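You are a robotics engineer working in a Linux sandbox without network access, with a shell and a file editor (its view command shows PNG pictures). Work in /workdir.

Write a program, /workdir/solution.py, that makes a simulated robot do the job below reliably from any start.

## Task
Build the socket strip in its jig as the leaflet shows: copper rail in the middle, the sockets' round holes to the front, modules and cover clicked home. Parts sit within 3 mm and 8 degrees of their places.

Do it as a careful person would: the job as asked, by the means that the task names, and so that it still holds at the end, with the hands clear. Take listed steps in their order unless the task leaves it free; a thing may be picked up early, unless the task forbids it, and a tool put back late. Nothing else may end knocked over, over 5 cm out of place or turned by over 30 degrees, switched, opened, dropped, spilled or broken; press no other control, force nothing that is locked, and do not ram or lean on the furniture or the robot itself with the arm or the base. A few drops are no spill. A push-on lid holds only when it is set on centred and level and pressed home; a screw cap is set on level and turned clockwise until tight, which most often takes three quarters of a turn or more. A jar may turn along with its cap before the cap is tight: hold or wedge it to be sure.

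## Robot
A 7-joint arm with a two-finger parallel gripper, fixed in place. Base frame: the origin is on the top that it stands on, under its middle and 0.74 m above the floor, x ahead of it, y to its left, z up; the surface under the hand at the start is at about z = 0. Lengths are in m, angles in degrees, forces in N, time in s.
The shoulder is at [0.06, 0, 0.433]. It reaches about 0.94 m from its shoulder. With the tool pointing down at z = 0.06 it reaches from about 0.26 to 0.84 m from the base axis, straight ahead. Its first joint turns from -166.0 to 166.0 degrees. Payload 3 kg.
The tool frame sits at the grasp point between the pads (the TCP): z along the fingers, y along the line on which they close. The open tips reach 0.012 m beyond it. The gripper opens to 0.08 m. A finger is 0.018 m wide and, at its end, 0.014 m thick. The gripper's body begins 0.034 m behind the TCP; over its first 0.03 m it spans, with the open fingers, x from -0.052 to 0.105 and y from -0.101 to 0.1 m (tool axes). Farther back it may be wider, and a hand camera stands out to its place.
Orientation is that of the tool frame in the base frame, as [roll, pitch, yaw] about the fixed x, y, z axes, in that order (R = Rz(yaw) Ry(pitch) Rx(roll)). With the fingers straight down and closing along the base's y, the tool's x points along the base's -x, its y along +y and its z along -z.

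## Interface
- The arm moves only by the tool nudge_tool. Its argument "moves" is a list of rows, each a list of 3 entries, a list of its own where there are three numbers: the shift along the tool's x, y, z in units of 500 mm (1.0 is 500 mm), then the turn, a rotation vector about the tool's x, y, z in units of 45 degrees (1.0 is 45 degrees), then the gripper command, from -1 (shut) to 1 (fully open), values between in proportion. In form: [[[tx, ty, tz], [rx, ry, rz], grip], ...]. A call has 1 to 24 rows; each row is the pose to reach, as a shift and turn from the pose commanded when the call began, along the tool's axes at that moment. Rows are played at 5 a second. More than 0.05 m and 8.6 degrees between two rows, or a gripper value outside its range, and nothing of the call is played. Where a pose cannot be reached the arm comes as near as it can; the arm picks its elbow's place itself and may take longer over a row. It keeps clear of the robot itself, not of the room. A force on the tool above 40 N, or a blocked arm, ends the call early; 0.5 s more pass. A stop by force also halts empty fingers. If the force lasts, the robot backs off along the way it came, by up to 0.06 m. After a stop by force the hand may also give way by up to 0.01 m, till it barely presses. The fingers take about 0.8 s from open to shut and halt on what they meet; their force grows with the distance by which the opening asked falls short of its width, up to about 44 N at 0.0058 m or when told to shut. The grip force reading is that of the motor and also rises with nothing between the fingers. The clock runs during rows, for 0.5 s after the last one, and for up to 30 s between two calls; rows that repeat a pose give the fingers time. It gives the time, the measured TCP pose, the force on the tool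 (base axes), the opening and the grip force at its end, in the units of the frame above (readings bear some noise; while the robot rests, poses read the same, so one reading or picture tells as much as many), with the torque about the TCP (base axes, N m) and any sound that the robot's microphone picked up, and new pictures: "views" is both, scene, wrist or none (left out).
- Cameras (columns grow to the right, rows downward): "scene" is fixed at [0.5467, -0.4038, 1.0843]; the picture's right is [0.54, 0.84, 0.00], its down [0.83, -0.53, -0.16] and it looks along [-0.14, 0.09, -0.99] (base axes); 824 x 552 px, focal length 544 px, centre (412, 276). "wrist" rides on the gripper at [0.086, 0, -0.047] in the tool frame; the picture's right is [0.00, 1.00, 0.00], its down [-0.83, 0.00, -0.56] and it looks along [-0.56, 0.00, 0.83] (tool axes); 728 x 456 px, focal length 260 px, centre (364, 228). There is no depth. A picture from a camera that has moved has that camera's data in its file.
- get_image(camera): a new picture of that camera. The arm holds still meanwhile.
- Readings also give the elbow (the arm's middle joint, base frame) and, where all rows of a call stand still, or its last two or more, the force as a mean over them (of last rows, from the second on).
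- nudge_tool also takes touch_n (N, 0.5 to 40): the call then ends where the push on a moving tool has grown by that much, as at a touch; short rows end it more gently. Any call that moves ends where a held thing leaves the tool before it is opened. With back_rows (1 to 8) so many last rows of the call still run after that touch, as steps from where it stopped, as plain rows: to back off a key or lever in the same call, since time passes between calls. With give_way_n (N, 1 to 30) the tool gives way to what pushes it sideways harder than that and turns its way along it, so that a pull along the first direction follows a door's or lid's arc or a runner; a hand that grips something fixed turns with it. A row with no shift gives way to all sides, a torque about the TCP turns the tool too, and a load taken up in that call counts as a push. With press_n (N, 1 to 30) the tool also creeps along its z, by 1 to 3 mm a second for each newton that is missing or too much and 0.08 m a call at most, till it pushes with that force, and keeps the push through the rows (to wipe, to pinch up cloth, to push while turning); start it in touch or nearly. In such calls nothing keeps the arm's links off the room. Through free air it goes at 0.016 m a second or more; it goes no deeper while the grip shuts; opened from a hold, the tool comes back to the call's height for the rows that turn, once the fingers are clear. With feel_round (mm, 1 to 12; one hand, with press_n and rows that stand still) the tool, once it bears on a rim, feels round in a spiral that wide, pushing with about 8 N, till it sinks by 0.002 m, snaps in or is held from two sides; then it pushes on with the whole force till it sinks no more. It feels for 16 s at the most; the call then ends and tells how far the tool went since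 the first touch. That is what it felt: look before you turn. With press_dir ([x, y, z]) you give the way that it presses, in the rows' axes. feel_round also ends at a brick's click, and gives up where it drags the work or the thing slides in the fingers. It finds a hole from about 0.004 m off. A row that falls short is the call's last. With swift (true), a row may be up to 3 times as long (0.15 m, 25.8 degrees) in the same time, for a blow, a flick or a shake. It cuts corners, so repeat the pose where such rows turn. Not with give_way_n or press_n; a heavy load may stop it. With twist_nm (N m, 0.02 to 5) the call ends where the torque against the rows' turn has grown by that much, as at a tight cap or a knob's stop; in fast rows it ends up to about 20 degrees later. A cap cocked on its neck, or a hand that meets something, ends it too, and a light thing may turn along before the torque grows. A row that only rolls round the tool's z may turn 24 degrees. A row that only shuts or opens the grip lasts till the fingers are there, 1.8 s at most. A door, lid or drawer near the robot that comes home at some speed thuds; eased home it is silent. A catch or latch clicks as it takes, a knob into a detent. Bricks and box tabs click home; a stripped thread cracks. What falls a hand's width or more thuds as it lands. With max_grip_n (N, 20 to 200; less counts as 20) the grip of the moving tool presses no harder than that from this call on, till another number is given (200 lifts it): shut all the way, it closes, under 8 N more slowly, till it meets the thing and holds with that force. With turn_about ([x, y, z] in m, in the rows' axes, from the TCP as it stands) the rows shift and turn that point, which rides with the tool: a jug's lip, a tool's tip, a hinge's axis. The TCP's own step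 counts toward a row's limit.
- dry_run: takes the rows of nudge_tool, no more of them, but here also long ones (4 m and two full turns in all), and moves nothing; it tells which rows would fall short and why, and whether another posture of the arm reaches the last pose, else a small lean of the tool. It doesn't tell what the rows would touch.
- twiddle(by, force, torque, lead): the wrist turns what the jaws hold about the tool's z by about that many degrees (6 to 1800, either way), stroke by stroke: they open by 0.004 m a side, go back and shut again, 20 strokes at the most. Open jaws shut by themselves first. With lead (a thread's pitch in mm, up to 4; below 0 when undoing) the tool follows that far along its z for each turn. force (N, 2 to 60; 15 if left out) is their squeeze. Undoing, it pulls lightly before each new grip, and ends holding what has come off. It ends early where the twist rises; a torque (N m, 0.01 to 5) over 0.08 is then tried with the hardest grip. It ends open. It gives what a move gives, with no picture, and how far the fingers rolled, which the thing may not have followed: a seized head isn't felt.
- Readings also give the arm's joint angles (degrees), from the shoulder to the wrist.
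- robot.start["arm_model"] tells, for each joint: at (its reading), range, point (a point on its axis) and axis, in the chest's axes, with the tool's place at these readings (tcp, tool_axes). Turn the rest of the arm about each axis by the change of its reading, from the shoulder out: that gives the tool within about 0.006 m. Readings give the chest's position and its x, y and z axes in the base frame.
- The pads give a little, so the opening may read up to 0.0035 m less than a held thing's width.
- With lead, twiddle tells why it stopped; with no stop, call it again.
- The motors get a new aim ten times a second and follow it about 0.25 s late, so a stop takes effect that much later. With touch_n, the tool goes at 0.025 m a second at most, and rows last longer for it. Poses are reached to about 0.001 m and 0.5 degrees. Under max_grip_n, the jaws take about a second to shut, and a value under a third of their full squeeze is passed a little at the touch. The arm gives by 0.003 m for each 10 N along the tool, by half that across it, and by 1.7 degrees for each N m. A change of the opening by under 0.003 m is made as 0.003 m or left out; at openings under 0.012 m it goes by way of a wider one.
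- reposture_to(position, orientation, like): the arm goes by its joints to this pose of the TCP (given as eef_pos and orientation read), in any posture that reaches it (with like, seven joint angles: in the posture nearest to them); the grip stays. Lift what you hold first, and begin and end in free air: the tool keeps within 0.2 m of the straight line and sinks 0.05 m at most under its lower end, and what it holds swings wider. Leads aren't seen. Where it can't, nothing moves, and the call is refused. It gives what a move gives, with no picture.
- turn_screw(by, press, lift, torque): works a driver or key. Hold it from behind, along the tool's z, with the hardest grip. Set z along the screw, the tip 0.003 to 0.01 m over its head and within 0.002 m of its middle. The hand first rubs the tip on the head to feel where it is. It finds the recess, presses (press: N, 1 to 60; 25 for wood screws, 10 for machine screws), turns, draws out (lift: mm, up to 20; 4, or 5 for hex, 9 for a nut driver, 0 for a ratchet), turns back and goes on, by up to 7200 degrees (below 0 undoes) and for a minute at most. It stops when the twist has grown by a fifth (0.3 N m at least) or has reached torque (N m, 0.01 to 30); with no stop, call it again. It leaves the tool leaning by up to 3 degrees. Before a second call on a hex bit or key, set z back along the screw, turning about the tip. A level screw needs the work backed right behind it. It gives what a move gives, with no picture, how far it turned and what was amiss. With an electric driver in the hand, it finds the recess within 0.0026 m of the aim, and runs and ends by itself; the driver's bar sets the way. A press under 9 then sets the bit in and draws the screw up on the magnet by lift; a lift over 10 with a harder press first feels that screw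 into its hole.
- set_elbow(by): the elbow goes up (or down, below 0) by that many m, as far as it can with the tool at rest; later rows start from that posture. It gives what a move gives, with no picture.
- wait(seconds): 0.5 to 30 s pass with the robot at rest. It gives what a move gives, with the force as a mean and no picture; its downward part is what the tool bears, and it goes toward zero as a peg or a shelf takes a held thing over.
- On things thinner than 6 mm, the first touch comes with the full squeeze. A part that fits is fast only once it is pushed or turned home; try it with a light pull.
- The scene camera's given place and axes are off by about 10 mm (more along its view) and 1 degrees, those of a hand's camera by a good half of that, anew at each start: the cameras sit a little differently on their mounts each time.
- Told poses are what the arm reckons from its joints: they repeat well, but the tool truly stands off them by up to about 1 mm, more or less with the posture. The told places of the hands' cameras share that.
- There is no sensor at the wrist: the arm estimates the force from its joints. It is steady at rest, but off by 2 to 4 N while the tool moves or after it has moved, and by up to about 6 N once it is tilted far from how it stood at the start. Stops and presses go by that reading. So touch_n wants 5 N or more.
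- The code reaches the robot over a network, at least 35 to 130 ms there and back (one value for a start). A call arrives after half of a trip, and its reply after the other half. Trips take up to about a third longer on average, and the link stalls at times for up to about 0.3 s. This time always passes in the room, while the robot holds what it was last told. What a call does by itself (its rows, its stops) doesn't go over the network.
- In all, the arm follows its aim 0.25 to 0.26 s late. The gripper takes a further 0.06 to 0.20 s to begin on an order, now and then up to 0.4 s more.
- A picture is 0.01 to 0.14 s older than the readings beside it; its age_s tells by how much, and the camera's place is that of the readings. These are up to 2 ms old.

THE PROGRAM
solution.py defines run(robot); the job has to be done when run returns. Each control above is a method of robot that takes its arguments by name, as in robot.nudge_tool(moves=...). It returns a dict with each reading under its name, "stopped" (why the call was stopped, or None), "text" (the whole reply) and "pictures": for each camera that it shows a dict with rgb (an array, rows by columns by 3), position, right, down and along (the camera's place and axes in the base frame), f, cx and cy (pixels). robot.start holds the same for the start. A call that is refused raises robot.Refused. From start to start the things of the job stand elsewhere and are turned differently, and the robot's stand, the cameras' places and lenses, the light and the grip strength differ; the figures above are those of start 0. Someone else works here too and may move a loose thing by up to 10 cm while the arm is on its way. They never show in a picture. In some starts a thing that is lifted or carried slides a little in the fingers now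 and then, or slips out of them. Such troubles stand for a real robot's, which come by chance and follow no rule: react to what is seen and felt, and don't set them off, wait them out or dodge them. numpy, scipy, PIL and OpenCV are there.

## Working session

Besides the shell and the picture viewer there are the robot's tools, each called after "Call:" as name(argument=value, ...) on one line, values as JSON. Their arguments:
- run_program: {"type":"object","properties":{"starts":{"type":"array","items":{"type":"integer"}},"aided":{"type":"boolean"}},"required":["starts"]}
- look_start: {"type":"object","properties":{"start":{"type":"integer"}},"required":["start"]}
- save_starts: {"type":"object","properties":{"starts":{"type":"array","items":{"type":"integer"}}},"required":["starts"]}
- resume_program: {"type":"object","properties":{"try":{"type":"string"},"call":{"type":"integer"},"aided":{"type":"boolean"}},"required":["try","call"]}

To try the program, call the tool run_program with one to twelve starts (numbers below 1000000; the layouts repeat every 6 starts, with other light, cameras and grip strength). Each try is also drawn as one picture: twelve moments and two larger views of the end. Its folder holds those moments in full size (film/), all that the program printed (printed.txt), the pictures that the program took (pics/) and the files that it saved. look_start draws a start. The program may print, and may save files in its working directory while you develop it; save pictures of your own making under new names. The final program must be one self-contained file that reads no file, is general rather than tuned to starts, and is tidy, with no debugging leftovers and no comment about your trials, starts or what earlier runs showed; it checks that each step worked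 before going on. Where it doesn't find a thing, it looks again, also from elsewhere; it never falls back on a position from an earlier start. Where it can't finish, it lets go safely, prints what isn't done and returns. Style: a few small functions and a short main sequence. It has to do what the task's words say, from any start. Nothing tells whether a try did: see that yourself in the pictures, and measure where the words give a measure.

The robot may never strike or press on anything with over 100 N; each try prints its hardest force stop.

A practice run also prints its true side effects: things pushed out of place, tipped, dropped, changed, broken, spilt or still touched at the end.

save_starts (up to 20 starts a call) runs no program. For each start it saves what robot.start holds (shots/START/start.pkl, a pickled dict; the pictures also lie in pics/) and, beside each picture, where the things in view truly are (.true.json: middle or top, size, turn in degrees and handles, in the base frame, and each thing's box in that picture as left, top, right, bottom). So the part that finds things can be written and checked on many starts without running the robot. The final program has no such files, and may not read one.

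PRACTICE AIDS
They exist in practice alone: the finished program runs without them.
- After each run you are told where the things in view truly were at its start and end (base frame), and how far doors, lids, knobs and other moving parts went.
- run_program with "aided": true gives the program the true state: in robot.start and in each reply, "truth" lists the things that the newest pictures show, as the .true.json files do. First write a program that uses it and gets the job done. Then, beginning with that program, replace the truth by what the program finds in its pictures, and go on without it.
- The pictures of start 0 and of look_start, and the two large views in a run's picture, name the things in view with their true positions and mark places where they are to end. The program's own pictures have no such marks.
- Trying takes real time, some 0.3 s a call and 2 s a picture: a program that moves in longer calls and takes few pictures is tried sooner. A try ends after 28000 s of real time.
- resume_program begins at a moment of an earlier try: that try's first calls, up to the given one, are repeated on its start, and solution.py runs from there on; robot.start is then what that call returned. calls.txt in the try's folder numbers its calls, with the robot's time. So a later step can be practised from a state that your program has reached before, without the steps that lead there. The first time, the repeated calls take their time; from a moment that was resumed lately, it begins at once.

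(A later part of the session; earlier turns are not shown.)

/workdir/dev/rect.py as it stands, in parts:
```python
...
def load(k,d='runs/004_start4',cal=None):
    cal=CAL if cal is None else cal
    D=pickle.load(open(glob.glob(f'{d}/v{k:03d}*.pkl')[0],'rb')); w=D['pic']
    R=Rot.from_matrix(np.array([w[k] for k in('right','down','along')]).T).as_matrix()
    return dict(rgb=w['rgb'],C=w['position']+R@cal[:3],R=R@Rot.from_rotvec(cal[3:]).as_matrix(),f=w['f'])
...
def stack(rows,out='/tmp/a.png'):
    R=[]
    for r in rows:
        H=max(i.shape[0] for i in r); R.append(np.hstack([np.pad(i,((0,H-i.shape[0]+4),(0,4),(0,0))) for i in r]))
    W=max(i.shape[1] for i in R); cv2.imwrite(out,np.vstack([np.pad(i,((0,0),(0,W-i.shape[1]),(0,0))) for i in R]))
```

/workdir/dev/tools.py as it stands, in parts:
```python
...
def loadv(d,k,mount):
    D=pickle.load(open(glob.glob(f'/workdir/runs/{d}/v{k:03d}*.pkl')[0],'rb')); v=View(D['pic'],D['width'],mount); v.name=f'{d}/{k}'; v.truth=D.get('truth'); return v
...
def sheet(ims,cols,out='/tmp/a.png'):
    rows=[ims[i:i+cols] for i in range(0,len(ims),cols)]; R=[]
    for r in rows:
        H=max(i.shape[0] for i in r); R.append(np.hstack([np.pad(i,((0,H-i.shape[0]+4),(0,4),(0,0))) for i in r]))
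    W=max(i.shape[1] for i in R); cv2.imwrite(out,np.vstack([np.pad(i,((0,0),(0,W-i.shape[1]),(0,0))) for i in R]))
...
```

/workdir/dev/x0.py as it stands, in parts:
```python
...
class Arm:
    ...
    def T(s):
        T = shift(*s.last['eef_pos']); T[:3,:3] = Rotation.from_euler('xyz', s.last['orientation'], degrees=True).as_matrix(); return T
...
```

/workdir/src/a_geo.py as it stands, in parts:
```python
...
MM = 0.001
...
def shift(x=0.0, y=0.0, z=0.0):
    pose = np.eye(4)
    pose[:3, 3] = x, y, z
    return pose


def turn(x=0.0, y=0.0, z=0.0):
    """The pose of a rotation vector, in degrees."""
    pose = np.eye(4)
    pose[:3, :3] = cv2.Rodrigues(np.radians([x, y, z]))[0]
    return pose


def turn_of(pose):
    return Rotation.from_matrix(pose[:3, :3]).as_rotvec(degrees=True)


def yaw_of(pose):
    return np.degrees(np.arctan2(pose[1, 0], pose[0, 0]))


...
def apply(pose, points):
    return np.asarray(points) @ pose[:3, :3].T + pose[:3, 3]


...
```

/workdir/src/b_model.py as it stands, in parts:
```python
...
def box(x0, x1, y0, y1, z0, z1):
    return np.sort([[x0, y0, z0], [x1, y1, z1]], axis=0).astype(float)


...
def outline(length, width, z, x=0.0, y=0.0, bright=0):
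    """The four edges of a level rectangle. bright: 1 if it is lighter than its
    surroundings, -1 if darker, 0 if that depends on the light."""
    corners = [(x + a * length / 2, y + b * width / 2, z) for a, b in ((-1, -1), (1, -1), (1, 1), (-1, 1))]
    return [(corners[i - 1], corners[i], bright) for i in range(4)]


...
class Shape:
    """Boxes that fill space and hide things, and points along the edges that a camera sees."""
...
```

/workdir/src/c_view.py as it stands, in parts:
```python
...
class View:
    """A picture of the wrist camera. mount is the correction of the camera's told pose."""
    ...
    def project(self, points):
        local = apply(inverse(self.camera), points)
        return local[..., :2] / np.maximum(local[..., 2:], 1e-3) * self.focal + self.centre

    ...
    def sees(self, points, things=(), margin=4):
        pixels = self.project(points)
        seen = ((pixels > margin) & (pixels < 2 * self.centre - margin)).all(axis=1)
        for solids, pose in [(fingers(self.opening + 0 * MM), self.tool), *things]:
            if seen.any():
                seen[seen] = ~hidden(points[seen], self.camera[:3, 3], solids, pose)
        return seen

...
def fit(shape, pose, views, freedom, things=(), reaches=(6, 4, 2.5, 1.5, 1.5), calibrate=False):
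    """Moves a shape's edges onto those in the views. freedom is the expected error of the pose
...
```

View /tmp/a.png

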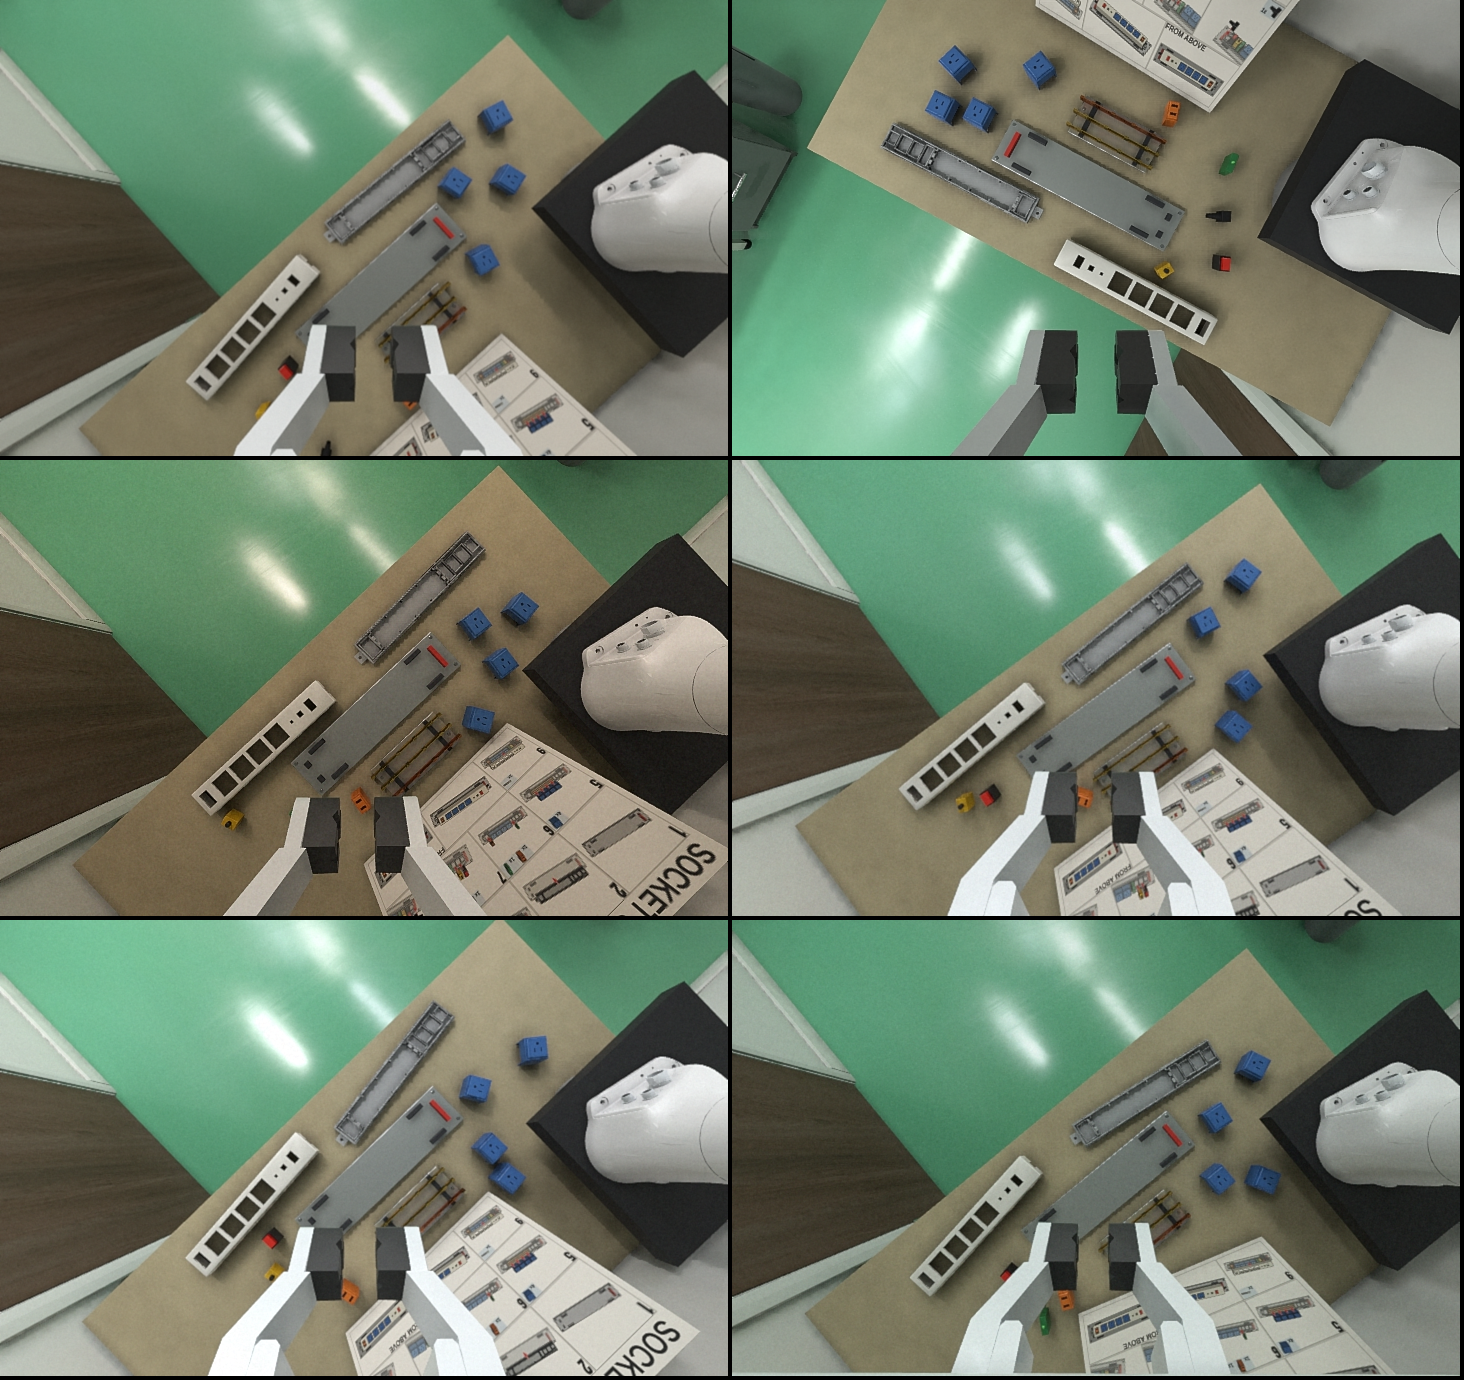

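View /workdir/start0/pics/000_scene.png

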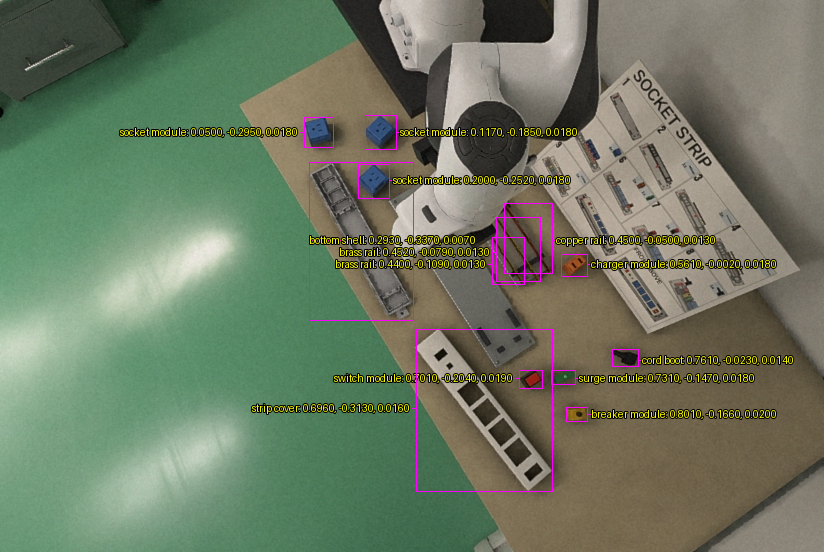

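```bash
cd /workdir; cat > dev/data.py <<'E'
exec(open('/workdir/dev/tools.py').read())
import json
np.set_printoptions(suppress=True,linewidth=160)
NAMES={'bottom shell':'shell','brass rail':'rail','copper rail':'rail','cord boot':'boot','socket module':'socket','switch module':'switch','breaker module':'breaker','charger module':'charger','surge module':'surge','strip cover':'cover'}
def tpose(t):
    k=NAMES.get(t['name']); dx={'shell':-8.5,'boot':13}.get(k,0)*MM
    return k,shift(t['centre'][0],t['centre'][1],t['foot_top_z'][0])@turn(z=t['yaw'])@shift(dx)
def truth(L):
    out={}
    for s in range(L%6,32,6):
        for f in glob.glob(f'/workdir/shots/{s}/pics/*.true.json'):
            d=json.load(open(f)); d=d['things'] if isinstance(d,dict) else d
            for t in d: out[(t['name'],round(t['centre'][0],2),round(t['centre'][1],2))]=t
    return list(out.values())
JIG={0:(.45,-.2,0),3:(.45,-.2,0),4:(.45,-.2,0),2:(.4,-.25,0),5:(.4,-.25,0),1:(.2,-.45,90)}
LEAF={0:(.543,.142,1),1:(-.159,-.505,87),2:(.421,.053,1),3:(.514,.086,1),4:(.494,.119,-16),5:(.477,.042,1)}
def things(L):
    L%=6; out=[tpose(t) for t in truth(L) if t['name'] in NAMES]
    x,y,a=JIG[L]; J=shift(x,y,.008)@turn(z=a); out+=[('jig',J),('rack',J@shift(0,.12,-.008))]
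    x,y,a=LEAF[L]; out+=[('leaflet',shift(x,y,0)@turn(z=a))]
    return out
def startview(s):
    d=pickle.load(open(f'/workdir/shots/{s}/start.pkl','rb')); v=View(d['pictures']['wrist'],0.08,np.zeros(6)); v.name=f's{s}'; return v
E
cat > /tmp/s.py <<'E'
exec(open('/workdir/dev/data.py').read())
print([len(things(L)) for L in range(6)])
PR={'socket':(12,-10,35.6),'charger':(0,0,35.6),'surge':(0,11,30.7),'switch':(0,0,38.2),'breaker':(0,10,30.8),'boot':(0,0,27.4),'cover':(-150,0,30),'shell':(30,0,3),'jig':(0,0,0),'leaflet':(0,-80,30)}
R={}
for s in range(32):
    v=startview(s); T=things(s); J=dict(T)['jig']
    rgb=cv2.GaussianBlur(v.rgb,(0,0),0.8)
    g=np.array([(x,y,-.008) for x in np.arange(-.4,.4,.01) for y in np.arange(-.13,.15,.01)]); P=apply(J,g); P=P[v.sees(P)]
    if len(P)<30: print(s,'no table'); continue
    px=v.project(P).astype(int); tb=np.median(rgb[px[:,1],px[:,0]],0)
    R.setdefault('table',[]).append(np.r_[tb,tb/tb])
    for k,pose in T:
        if k in PR:
            p=apply(pose,np.array([PR[k]])*MM)
            if v.sees(p)[0]:
                x,y=np.round(v.project(p)[0]).astype(int); R.setdefault(k,[]).append(np.r_[rgb[y,x],rgb[y,x]/tb])
for k,a in R.items():
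    a=np.array(a); hsv=cv2.cvtColor(np.float32(a[None,:,:3]/255),cv2.COLOR_RGB2HSV)[0]
    print(k,len(a),'rgb',np.median(a[:,:3],0).round(),'hsv',*np.percentile(hsv,[0,15,50,85,100],axis=0).T.round(2))
E
python /tmp/s.py
```

```text
[17, 18, 17, 17, 18, 17]
table 32 rgb [111. 103.  85.] hsv [37.45 42.31 48.05 53.96 73.85] [0.13 0.16 0.22 0.27 0.32] [0.31 0.38 0.43 0.49 0.57]
shell 23 rgb [143. 145. 140.] hsv [ 30.22  41.33  91.53 190.   204.23] [0.01 0.02 0.04 0.06 0.11] [0.43 0.49 0.57 0.65 0.75]
boot 22 rgb [26. 26. 24.] hsv [ 18.    31.29  43.07  84.13 211.99] [0.01 0.06 0.14 0.31 0.35] [0.06 0.08 0.11 0.22 0.51]
switch 27 rgb [131.  35.  26.] hsv [ 3.6   3.9   4.92 20.04 52.49] [0.23 0.46 0.79 0.85 0.9 ] [0.16 0.37 0.51 0.6  0.72]
breaker 33 rgb [104.  87.  29.] hsv [38.51 41.16 43.85 46.15 79.16] [0.11 0.31 0.75 0.83 0.92] [0.22 0.35 0.41 0.52 0.77]
charger 25 rgb [140.  77.  31.] hsv [ 19.87  22.58  23.63  26.75 153.24] [0.06 0.65 0.76 0.81 0.83] [0.24 0.39 0.55 0.67 0.78]
surge 21 rgb [38. 79. 42.] hsv [ 45.91  97.61 125.41 132.07 139.58] [0.25 0.35 0.52 0.57 0.62] [0.21 0.27 0.31 0.4  0.49]
cover 30 rgb [189. 186. 175.] hsv [ 31.78  40.03  47.56  79.89 175.87] [0.01 0.04 0.08 0.13 0.17] [0.53 0.67 0.74 0.84 1.  ]
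jig 30 rgb [125. 127. 118.] hsv [ 12.26  46.12  79.29 142.43 196.32] [0.   0.03 0.06 0.1  0.15] [0.32 0.41 0.5  0.83 1.  ]
leaflet 28 rgb [159. 156. 146.] hsv [ 28.41  35.6   42.39  61.09 168.18] [0.02 0.06 0.1  0.17 0.2 ] [0.31 0.39 0.63 0.77 0.96]
socket 46 rgb [ 60.  93. 132.] hsv [ 40.78 214.05 215.07 216.39 218.55] [0.07 0.3  0.56 0.61 0.66] [0.33 0.41 0.52 0.66 0.79]
```

```bash
cd /workdir; sed -n '/^def run/,$p' runs/012_start3/solution.py; sed -n '/^def press/,/^def run/p' runs/012_start3/solution.py | head -40; grep -v -e '^swing' runs/012_start3/printed.txt | cut -c1-260 | head -70
```

```text
def run(robot):
    a=Arm(robot,MOUNT); a.shot('first'); S=J@shift(0.0005,-0.0004,0.0)
    G=S@shift(-0.0765,0,0.032)@TOP; a.move(up(G,0.03),w=0.06); a.move(up(G,0.001),step=0.01); a.move(w=0,hold=3); pushes(a,G); a.move(w=0.06,hold=3); a.move(up(a.C,0.08))
    for kind,c,x,depth in (('switch',(0.736,-0.212,-3),-126.5,0.028),('breaker',(0.788,-0.229,-24),-99.5,0.028),('boot',(0.753+.0122,-0.107-.0044,-20),-153,0.026)):
        H=pick(a,kind,shift(c[0],c[1],0)@turn(z=c[2]),depth,0.046)
        L=shift(x*MM,0,0.004)
        G=place(a,kind,H,S@L,0.04,'shell',S,L)
        a.move(up(G,0.012),step=0.01,tag='near'); a.move(up(G,-0.003),step=0.003,touch_n=8,tag='touch'); v=a.shot('touch'); print('   z',d6(G,v.tool))
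        pushes(a,G)
        v=a.shot('pressed'); print('   z',d6(G,v.tool),'hand',d6(v.tool@H,fit(SHAPES[kind],v.tool@H,[v],(1,.5,2,.5,2,.3))[0]))
        a.move(w=0.046,hold=3,tag='open'); a.move(up(a.C,0.04)); v=a.shot('in')
        R,s=fit(SHAPES[kind],S@L,[v],(2,2,3,1,1,1),things=[(SHAPES['shell'].solids,S)]); print(kind,d6(S,R),s)
        a.move(up(a.C,0.04))
    kind='cover'; H=pick(a,kind,shift(0.704,-0.315,0)@turn(z=4),0.028,0.08)
    L=shift(0,0,0.008); G=place(a,kind,H,S@L,0.045,'shell',S,L)
    a.move(up(G,0.015),step=0.01,tag='near'); a.move(up(G,-0.003),step=0.003,touch_n=8,tag='touch'); v=a.shot('touch'); print('   z',d6(G,v.tool))
    pushes(a,G,stop=False); a.shot('pressed')
    a.move(w=0.08,hold=3,tag='open'); a.move(up(a.C,0.06)); v=a.shot('in')
    R,s=fit(SHAPES[kind],S@L,[v],(2,2,3,1,1,1)); print(kind,d6(S,R),s,a.truth['strip cover'])
   z [ 0.31 -0.03 -0.79  0.2   0.1   0.2 ] [-2.18, 0.29, 2.19] None
   z [ 0.31 -0.03 -0.69  0.2   0.1   0.2 ] [-3.51, 1.17, 8.15] None
   z [ 0.31 -0.03 -0.59  0.2   0.1   0.3 ] [-4.18, 1.6, 11.13] None
   z [ 0.31 -0.03 -0.59  0.2   0.1   0.3 ] [-4.81, 2.06, 13.98] None
   z [0.61 0.37 0.41 0.2  0.1  0.3 ] [-7.14, 3.22, 18.23] snap
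switch seen [ 736.47 -211.9     0.04] [-0.  0.] yaw -2.84 0.81
down [ 0.16 -0.2   0.04 -0.   -0.    0.26] {'wrist_force': [-2.1, -0.1, -2.7], 'width': 0.046, 'grip_force': 0.0} 
shut [ 0.16 -0.2  -0.16 -0.   -0.    0.26] {'wrist_force': [-2.0, 0.0, -2.1], 'mean force': [-2.03, 0.04, -2.19], 'width': 0.0294, 'grip_force': 30.2} 
lift [ 0.07 -0.1   0.74 -0.    0.1   0.26] {'wrist_force': [-2.2, 1.2, -0.9], 'width': 0.0294, 'grip_force': 29.9} 
 in hand [ 0.18  0.17 -0.19 -0.05 -0.13  0.03] 0.64 tool [ 0.5  -1.29  0.56 -0.    0.08  0.21]
 in hand [-0.02 -0.01  0.04 -0.   -0.05  0.  ] 0.59 tool [ 0.26 -0.72 -0.4  -0.21  0.07 -0.03]
 base [-0.13 -0.68  0.17 -0.    0.01 -0.09] 0.56
near [ 0.01  0.63  0.06  0.05 -0.29 -0.13] {'wrist_force': [-2.4, 2.7, 0.9], 'width': 0.0294, 'grip_force': 30.0} 
touch [ 0.03  0.83 -3.84 -0.05 -0.29 -0.13] {'stopped': 'stopped in row 5: the force on the tool ', 'wrist_force': [-2.5, -0.3, 4.1], 'width': 0.0294, 'grip_force': 30.6} 
   z [ 0.07 -0.01 -1.43 -0.06 -0.26 -0.11]
   z [ 0.02  0.83 -0.94 -0.05 -0.29 -0.13] [-3.93, 0.56, 4.08] None
   z [-0.29  1.03  0.26 -0.15 -0.39 -0.13] [-4.55, 1.59, 8.25] snap
   z [ 0.17  0.18 -0.31 -0.19 -0.37 -0.1 ] hand [ 0.78 -0.04  0.07 -0.08 -1.28  0.02]
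open [-0.2  0.3 -1.9 -0.1 -0.1 -0. ] {'wrist_force': [-3.1, 0.9, -1.7], 'mean force': [-3.13, 1.01, -1.55], 'width': 0.0464, 'grip_force': 0.1} 
switch [-127.76   -0.28    5.37    0.05    0.19   -0.27] 0.6550465818777702
breaker seen [ 787.19 -229.77   -0.06] [-0.   -0.01] yaw -23.51 0.73
down [ 0.47 -0.13  0.23 -0.    0.11  0.09] {'wrist_force': [-1.5, 0.6, -0.2], 'width': 0.046, 'grip_force': 0.0} 
shut [ 0.32  0.04 -0.06  0.    0.01  0.09] {'wrist_force': [-1.9, 0.2, -0.7], 'mean force': [-1.82, 0.23, -0.44], 'width': 0.0274, 'grip_force': 30.0} 
lift [ 0.02 -0.16  0.44 -0.    0.11  0.09] {'wrist_force': [-0.7, 0.2, -0.7], 'width': 0.0274, 'grip_force': 29.6} 
 in hand [ 0.5   0.09  0.27  0.05  0.12 -0.08] 0.71 tool [ 0.04 -1.09  0.29 -0.01  0.11  0.13]
 in hand [-0.07  0.03 -0.04  0.01  0.07  0.02] 0.71 tool [ 0.1  -0.68 -0.27  0.    0.18 -0.14]
 base [-0.27 -0.52  0.07 -0.   -0.01 -0.09] 0.39
near [ 0.12  0.81  0.43 -0.16 -0.31  0.27] {'wrist_force': [-2.1, 0.9, -1.3], 'width': 0.0274, 'grip_force': 30.1} 
touch [-1.01  0.51 -8.37 -0.16 -0.31  0.27] {'stopped': 'stopped in row 4: the force on the tool ', 'wrist_force': [-2.1, 0.0, -0.5], 'width': 0.0274, 'grip_force': 30.1} 
   z [-0.33 -0.18 -5.86 -0.22 -0.34  0.25]
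   z [-0.9   0.41 -5.27 -0.16 -0.41  0.27] [-2.61, 0.47, 2.26] None
   z [-0.39  0.81 -2.67 -0.16 -0.31  0.27] [-2.06, 0.08, -1.18] None
   z [-0.49  0.91 -1.47 -0.16 -0.31  0.27] [-2.52, 1.18, 0.55] None
   z [-0.59  0.81 -1.37 -0.16 -0.31  0.27] [-4.22, 1.32, 4.67] None
   z [-0.28  0.81 -0.27 -0.06 -0.01  0.27] [-3.96, 0.04, 6.38] snap
   z [ 0.14 -0.2  -0.59 -0.06 -0.02  0.24] hand [ 0.63 -0.04 -0.48 -0.    3.15 -0.  ]
open [ 1.05  0.29 -2.41  0.2   0.4  -0.1 ] {'wrist_force': [-2.3, -1.4, -1.6], 'mean force': [-2.06, -1.31, -1.57], 'width': 0.0464, 'grip_force': 0.0} 
breaker [-100.76   -0.2     5.24    0.18   -0.04   -0.12] 0.6504466017891771
boot seen [ 765.34 -111.84    0.1 ] [-0. -0.] yaw -19.69 0.81
down [-0.18  0.    0.5  -0.    0.3   0.01] {'wrist_force': [-0.7, 1.0, -2.0], 'width': 0.046, 'grip_force': 0.1} 
shut [-0.21 -0.09  0.3  -0.    0.2   0.01] {'wrist_force': [-0.4, 0.5, -1.2], 'mean force': [-0.51, 0.79, -1.35], 'width': 0.0144, 'grip_force': 30.6} 
lift [ 0.23 -0.35 -0.2  -0.    0.    0.01] {'wrist_force': [-1.6, 1.4, -0.7], 'width': 0.0144, 'grip_force': 30.2} 
 in hand [ 0.23  0.06 -0.04 -0.    0.03 -0.  ] 0.31 tool [ 0.14 -1.55 -0.51 -0.07 -0.    0.02]
 in hand [ 0.13 -0.19  0.09  0.    0.02  0.01] 0.35 tool [ 0.49 -0.52 -0.4  -0.   -0.07  0.11]
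 base [-0.81 -0.34 -0.05  0.    0.02  0.03] 0.42
near [-0.56  0.77 -0.05 -0.   -0.07  0.12] {'wrist_force': [-2.3, 0.6, 0.0], 'width': 0.0144, 'grip_force': 29.7} 
touch [-0.46  0.77 -3.05 -0.   -0.07  0.12] {'stopped': 'stopped in row 6: the force on the tool ', 'wrist_force': [1.0, 2.0, -0.2], 'width': 0.0144, 'grip_force': 29.3} 
   z [-0.24  0.04 -0.49 -0.02 -0.06  0.12]
   z [-0.56  0.77 -0.05 -0.   -0.07  0.12] [0.77, 2.24, 2.9] None
   z [-0.66  0.67  0.15 -0.   -0.07  0.12] [0.16, 2.84, 8.87] None
   z [-0.76  0.47  0.15 -0.   -0.07  0.12] [-0.23, 3.33, 12.24] None
   z [-0.76  0.47  0.25 -0.   -0.17  0.02] [0.86, 3.38, 17.81] None
   z [-0.76  0.37  0.25 -0.   -0.17  0.02] [0.55, 3.72, 20.87] None
   z [-1.06  0.07  0.25  0.1  -0.17  0.02] [-0.08, 4.49, 27.0] None
   z [-1.16 -0.13  0.25  0.1  -0.27  0.02] [-0.37, 4.85, 30.13] None
   z [-0.96 -1.25 -0.12  0.05 -0.21  0.08] hand [ 0.05  0.04  0.14 -0.01  0.29 -0.  ]
open [ -0.8  -1.  -10.5  -0.    0.   -0. ] {'wrist_force': [-0.3, 2.5, 0.6], 'mean force': [-0.33, 2.45, 0.64], 'width': 0.0464, 'grip_force': 0.2} 
boot [-154.19   -0.86    4.82    0.1    -0.49   -0.03] 0.5039264257255015
cover seen [ 704.06 -315.28    0.07] [ 0.01 -0.04] yaw 3.83 0.87
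down [-0.08  0.18 -0.13  0.    0.15 -0.17] {'wrist_force': [-2.5, 0.3, -1.1], 'width': 0.08, 'grip_force': 0.1} 
shut [-0.28  0.27 -0.23  0.    0.05 -0.17] {'wrist_force': [-2.3, 0.2, 1.3], 'mean force': [-2.38, 0.05, -0.5], 'width': 0.0578, 'grip_force': 30.2} 
lift [ 0.32  0.31 -0.13 -0.1   0.15 -0.17] {'wrist_force': [-2.9, 2.5, 0.5], 'width': 0.0578, 'grip_force': 30.7} 
 in hand [-0.21 -0.07 -0.41  0.04  0.01 -0.11] 0.6 tool [ 0.46 -0.7  -0.5  -0.07  0.13 -0.12]
 in hand [ 0.02  0.02 -0.03  0.03  0.01 -0.  ] 0.63 tool [ 0.05 -0.68 -0.71 -0.1   0.06 -0.15]
 base [0. 0. 0. 0. 0. 0.] 0.0
near [ 0.19  0.59  0.85  0.03 -0.08  0.22] {'wrist_force': [-0.4, -0.5, 0.0], 'width': 0.0578, 'grip_force': 30.0} 
touch [-0.52  0.18 -4.25 -0.07  0.02  0.12] {'stopped': 'stopped in row 7: the force on the tool ', 'wrist_force': [-1.4, -1.0, 0.9], 'width': 0.0578, 'grip_force': 30.1} 
   z [ 0.07 -0.48 -1.59 -0.1   0.    0.11]
   z [-0.51  0.18 -1.25 -0.07  0.02  0.02] [-2.35, 0.69, 3.24] None
   z [-0.61  0.18 -1.15 -0.07 -0.08  0.12] [-2.16, 1.1, 8.3] None
```

```bash
cd /workdir; cat > /tmp/s.py <<'E'
exec(open('/workdir/dev/data.py').read())
ims=[]
for k in (2,3,4,5):
    D=pickle.load(open(glob.glob(f'/workdir/runs/009_start3/v{k:03d}*.pkl')[0],'rb'))
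    ims.append(np.ascontiguousarray(D['pic']['rgb'][...,::-1]))
sheet(ims,2)
E
python /tmp/s.py; ls runs/003_start4 runs/009_start3
```

```text
runs/003_start4:
calls.txt
film
film.png
leaf_0.pkl
leaf_1.pkl
leaf_10.pkl
leaf_11.pkl
leaf_2.pkl
leaf_3.pkl
leaf_4.pkl
leaf_5.pkl
leaf_6.pkl
leaf_7.pkl
leaf_8.pkl
leaf_9.pkl
leaf_all.pkl
pics
printed.txt
solution.py

runs/009_start3:
calls.txt
film
film.png
pics
printed.txt
solution.py
v001_first.pkl
v002_leaf.pkl
v003_leaf.pkl
v004_leaf.pkl
v005_leaf.pkl
v006_rail_pre.pkl
v007_at.pkl
v008_shut.pkl
v009_lift1.pkl
v010_rail_held.pkl
v011_rail_over.pkl
v012_rail_down.pkl
v013_rail_in.pkl
v014_rail_pre.pkl
v015_at.pkl
v016_shut.pkl
v017_lift1.pkl
v018_rail_held.pkl
v019_rail_over.pkl
v020_rail_down.pkl
v021_rail_in.pkl
v022_rail_pre.pkl
v023_at.pkl
v024_shut.pkl
v025_lift1.pkl
v026_rail_held.pkl
v027_rail_over.pkl
v028_rail_down.pkl
v029_rail_in.pkl
```

View /tmp/a.png

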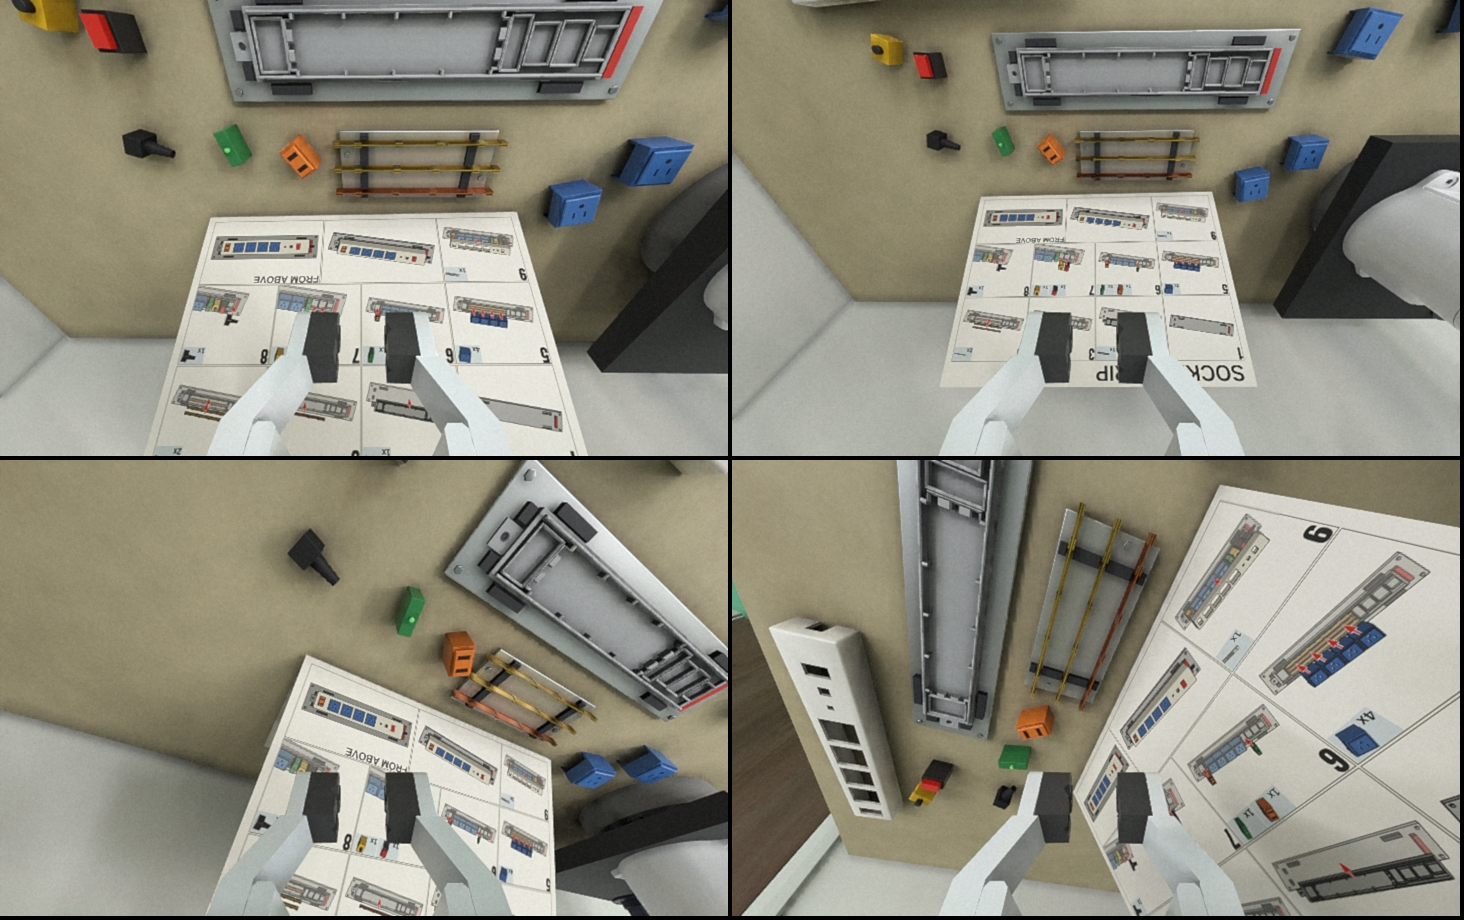

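```bash
cd /workdir; cat > /tmp/s.py <<'E'
exec(open('/workdir/dev/data.py').read())
M=np.array([1.879,2.061,1.423,-0.418,-0.672,0.004])
V=[loadv('009_start3',k,M) for k in (2,3,4,5)]
T=shift(.514,.086,0)@turn(z=1)@shift(0,-.0965,.003)@turn(x=60)
for w,h in ((420,297),(420,300),(420,303),(420,306),(418,303),(422,303)):
    S=Shape([box(-210,210,0,h,-3,0)],outline(w,h,0,0,h/2,1))
    P,s=fit(S,T,V,(5,5,5,2,.1,2)); print(w,h,round(s,3),(P[:3,3]*1000).round(1),turn_of(turn(z=-yaw_of(P))@P).round(2),yaw_of(P))
S=Shape([box(-210,210,0,303,-3,0)],outline(420,303,0,0,151.5,1)); P,s=fit(S,T,V,(5,5,5,2,.1,2))
g=np.stack(np.meshgrid(np.arange(-220,220,.5),np.arange(320,-10,-.5),[0]),-1)[:,:,0]*MM
ims=[cv2.remap(v.rgb[...,::-1].astype(np.uint8),np.float32(v.project(apply(P,g))),None,cv2.INTER_CUBIC) for v in V[1:2]]
sheet(ims,2)
E
python /tmp/s.py
```

```text
420 297 0.919 [516.1 -11.4   5.3] [60.   -0.07  0.04] 1.1565649423724118
420 300 0.948 [516.1 -11.4   5.5] [59.94 -0.07  0.04] 1.1595759411189035
420 303 0.914 [516.1 -11.4   5.3] [59.98 -0.07  0.04] 1.1577114820734988
420 306 0.91 [516.1 -11.4   5.3] [59.99 -0.07  0.04] 1.156826204339436
418 303 0.79 [515.5 -11.9   6.3] [60.14 -0.11  0.06] 1.051338961827222
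422 303 0.836 [515.9 -10.8   4. ] [59.88 -0.18  0.1 ] 1.0923346812037917
```

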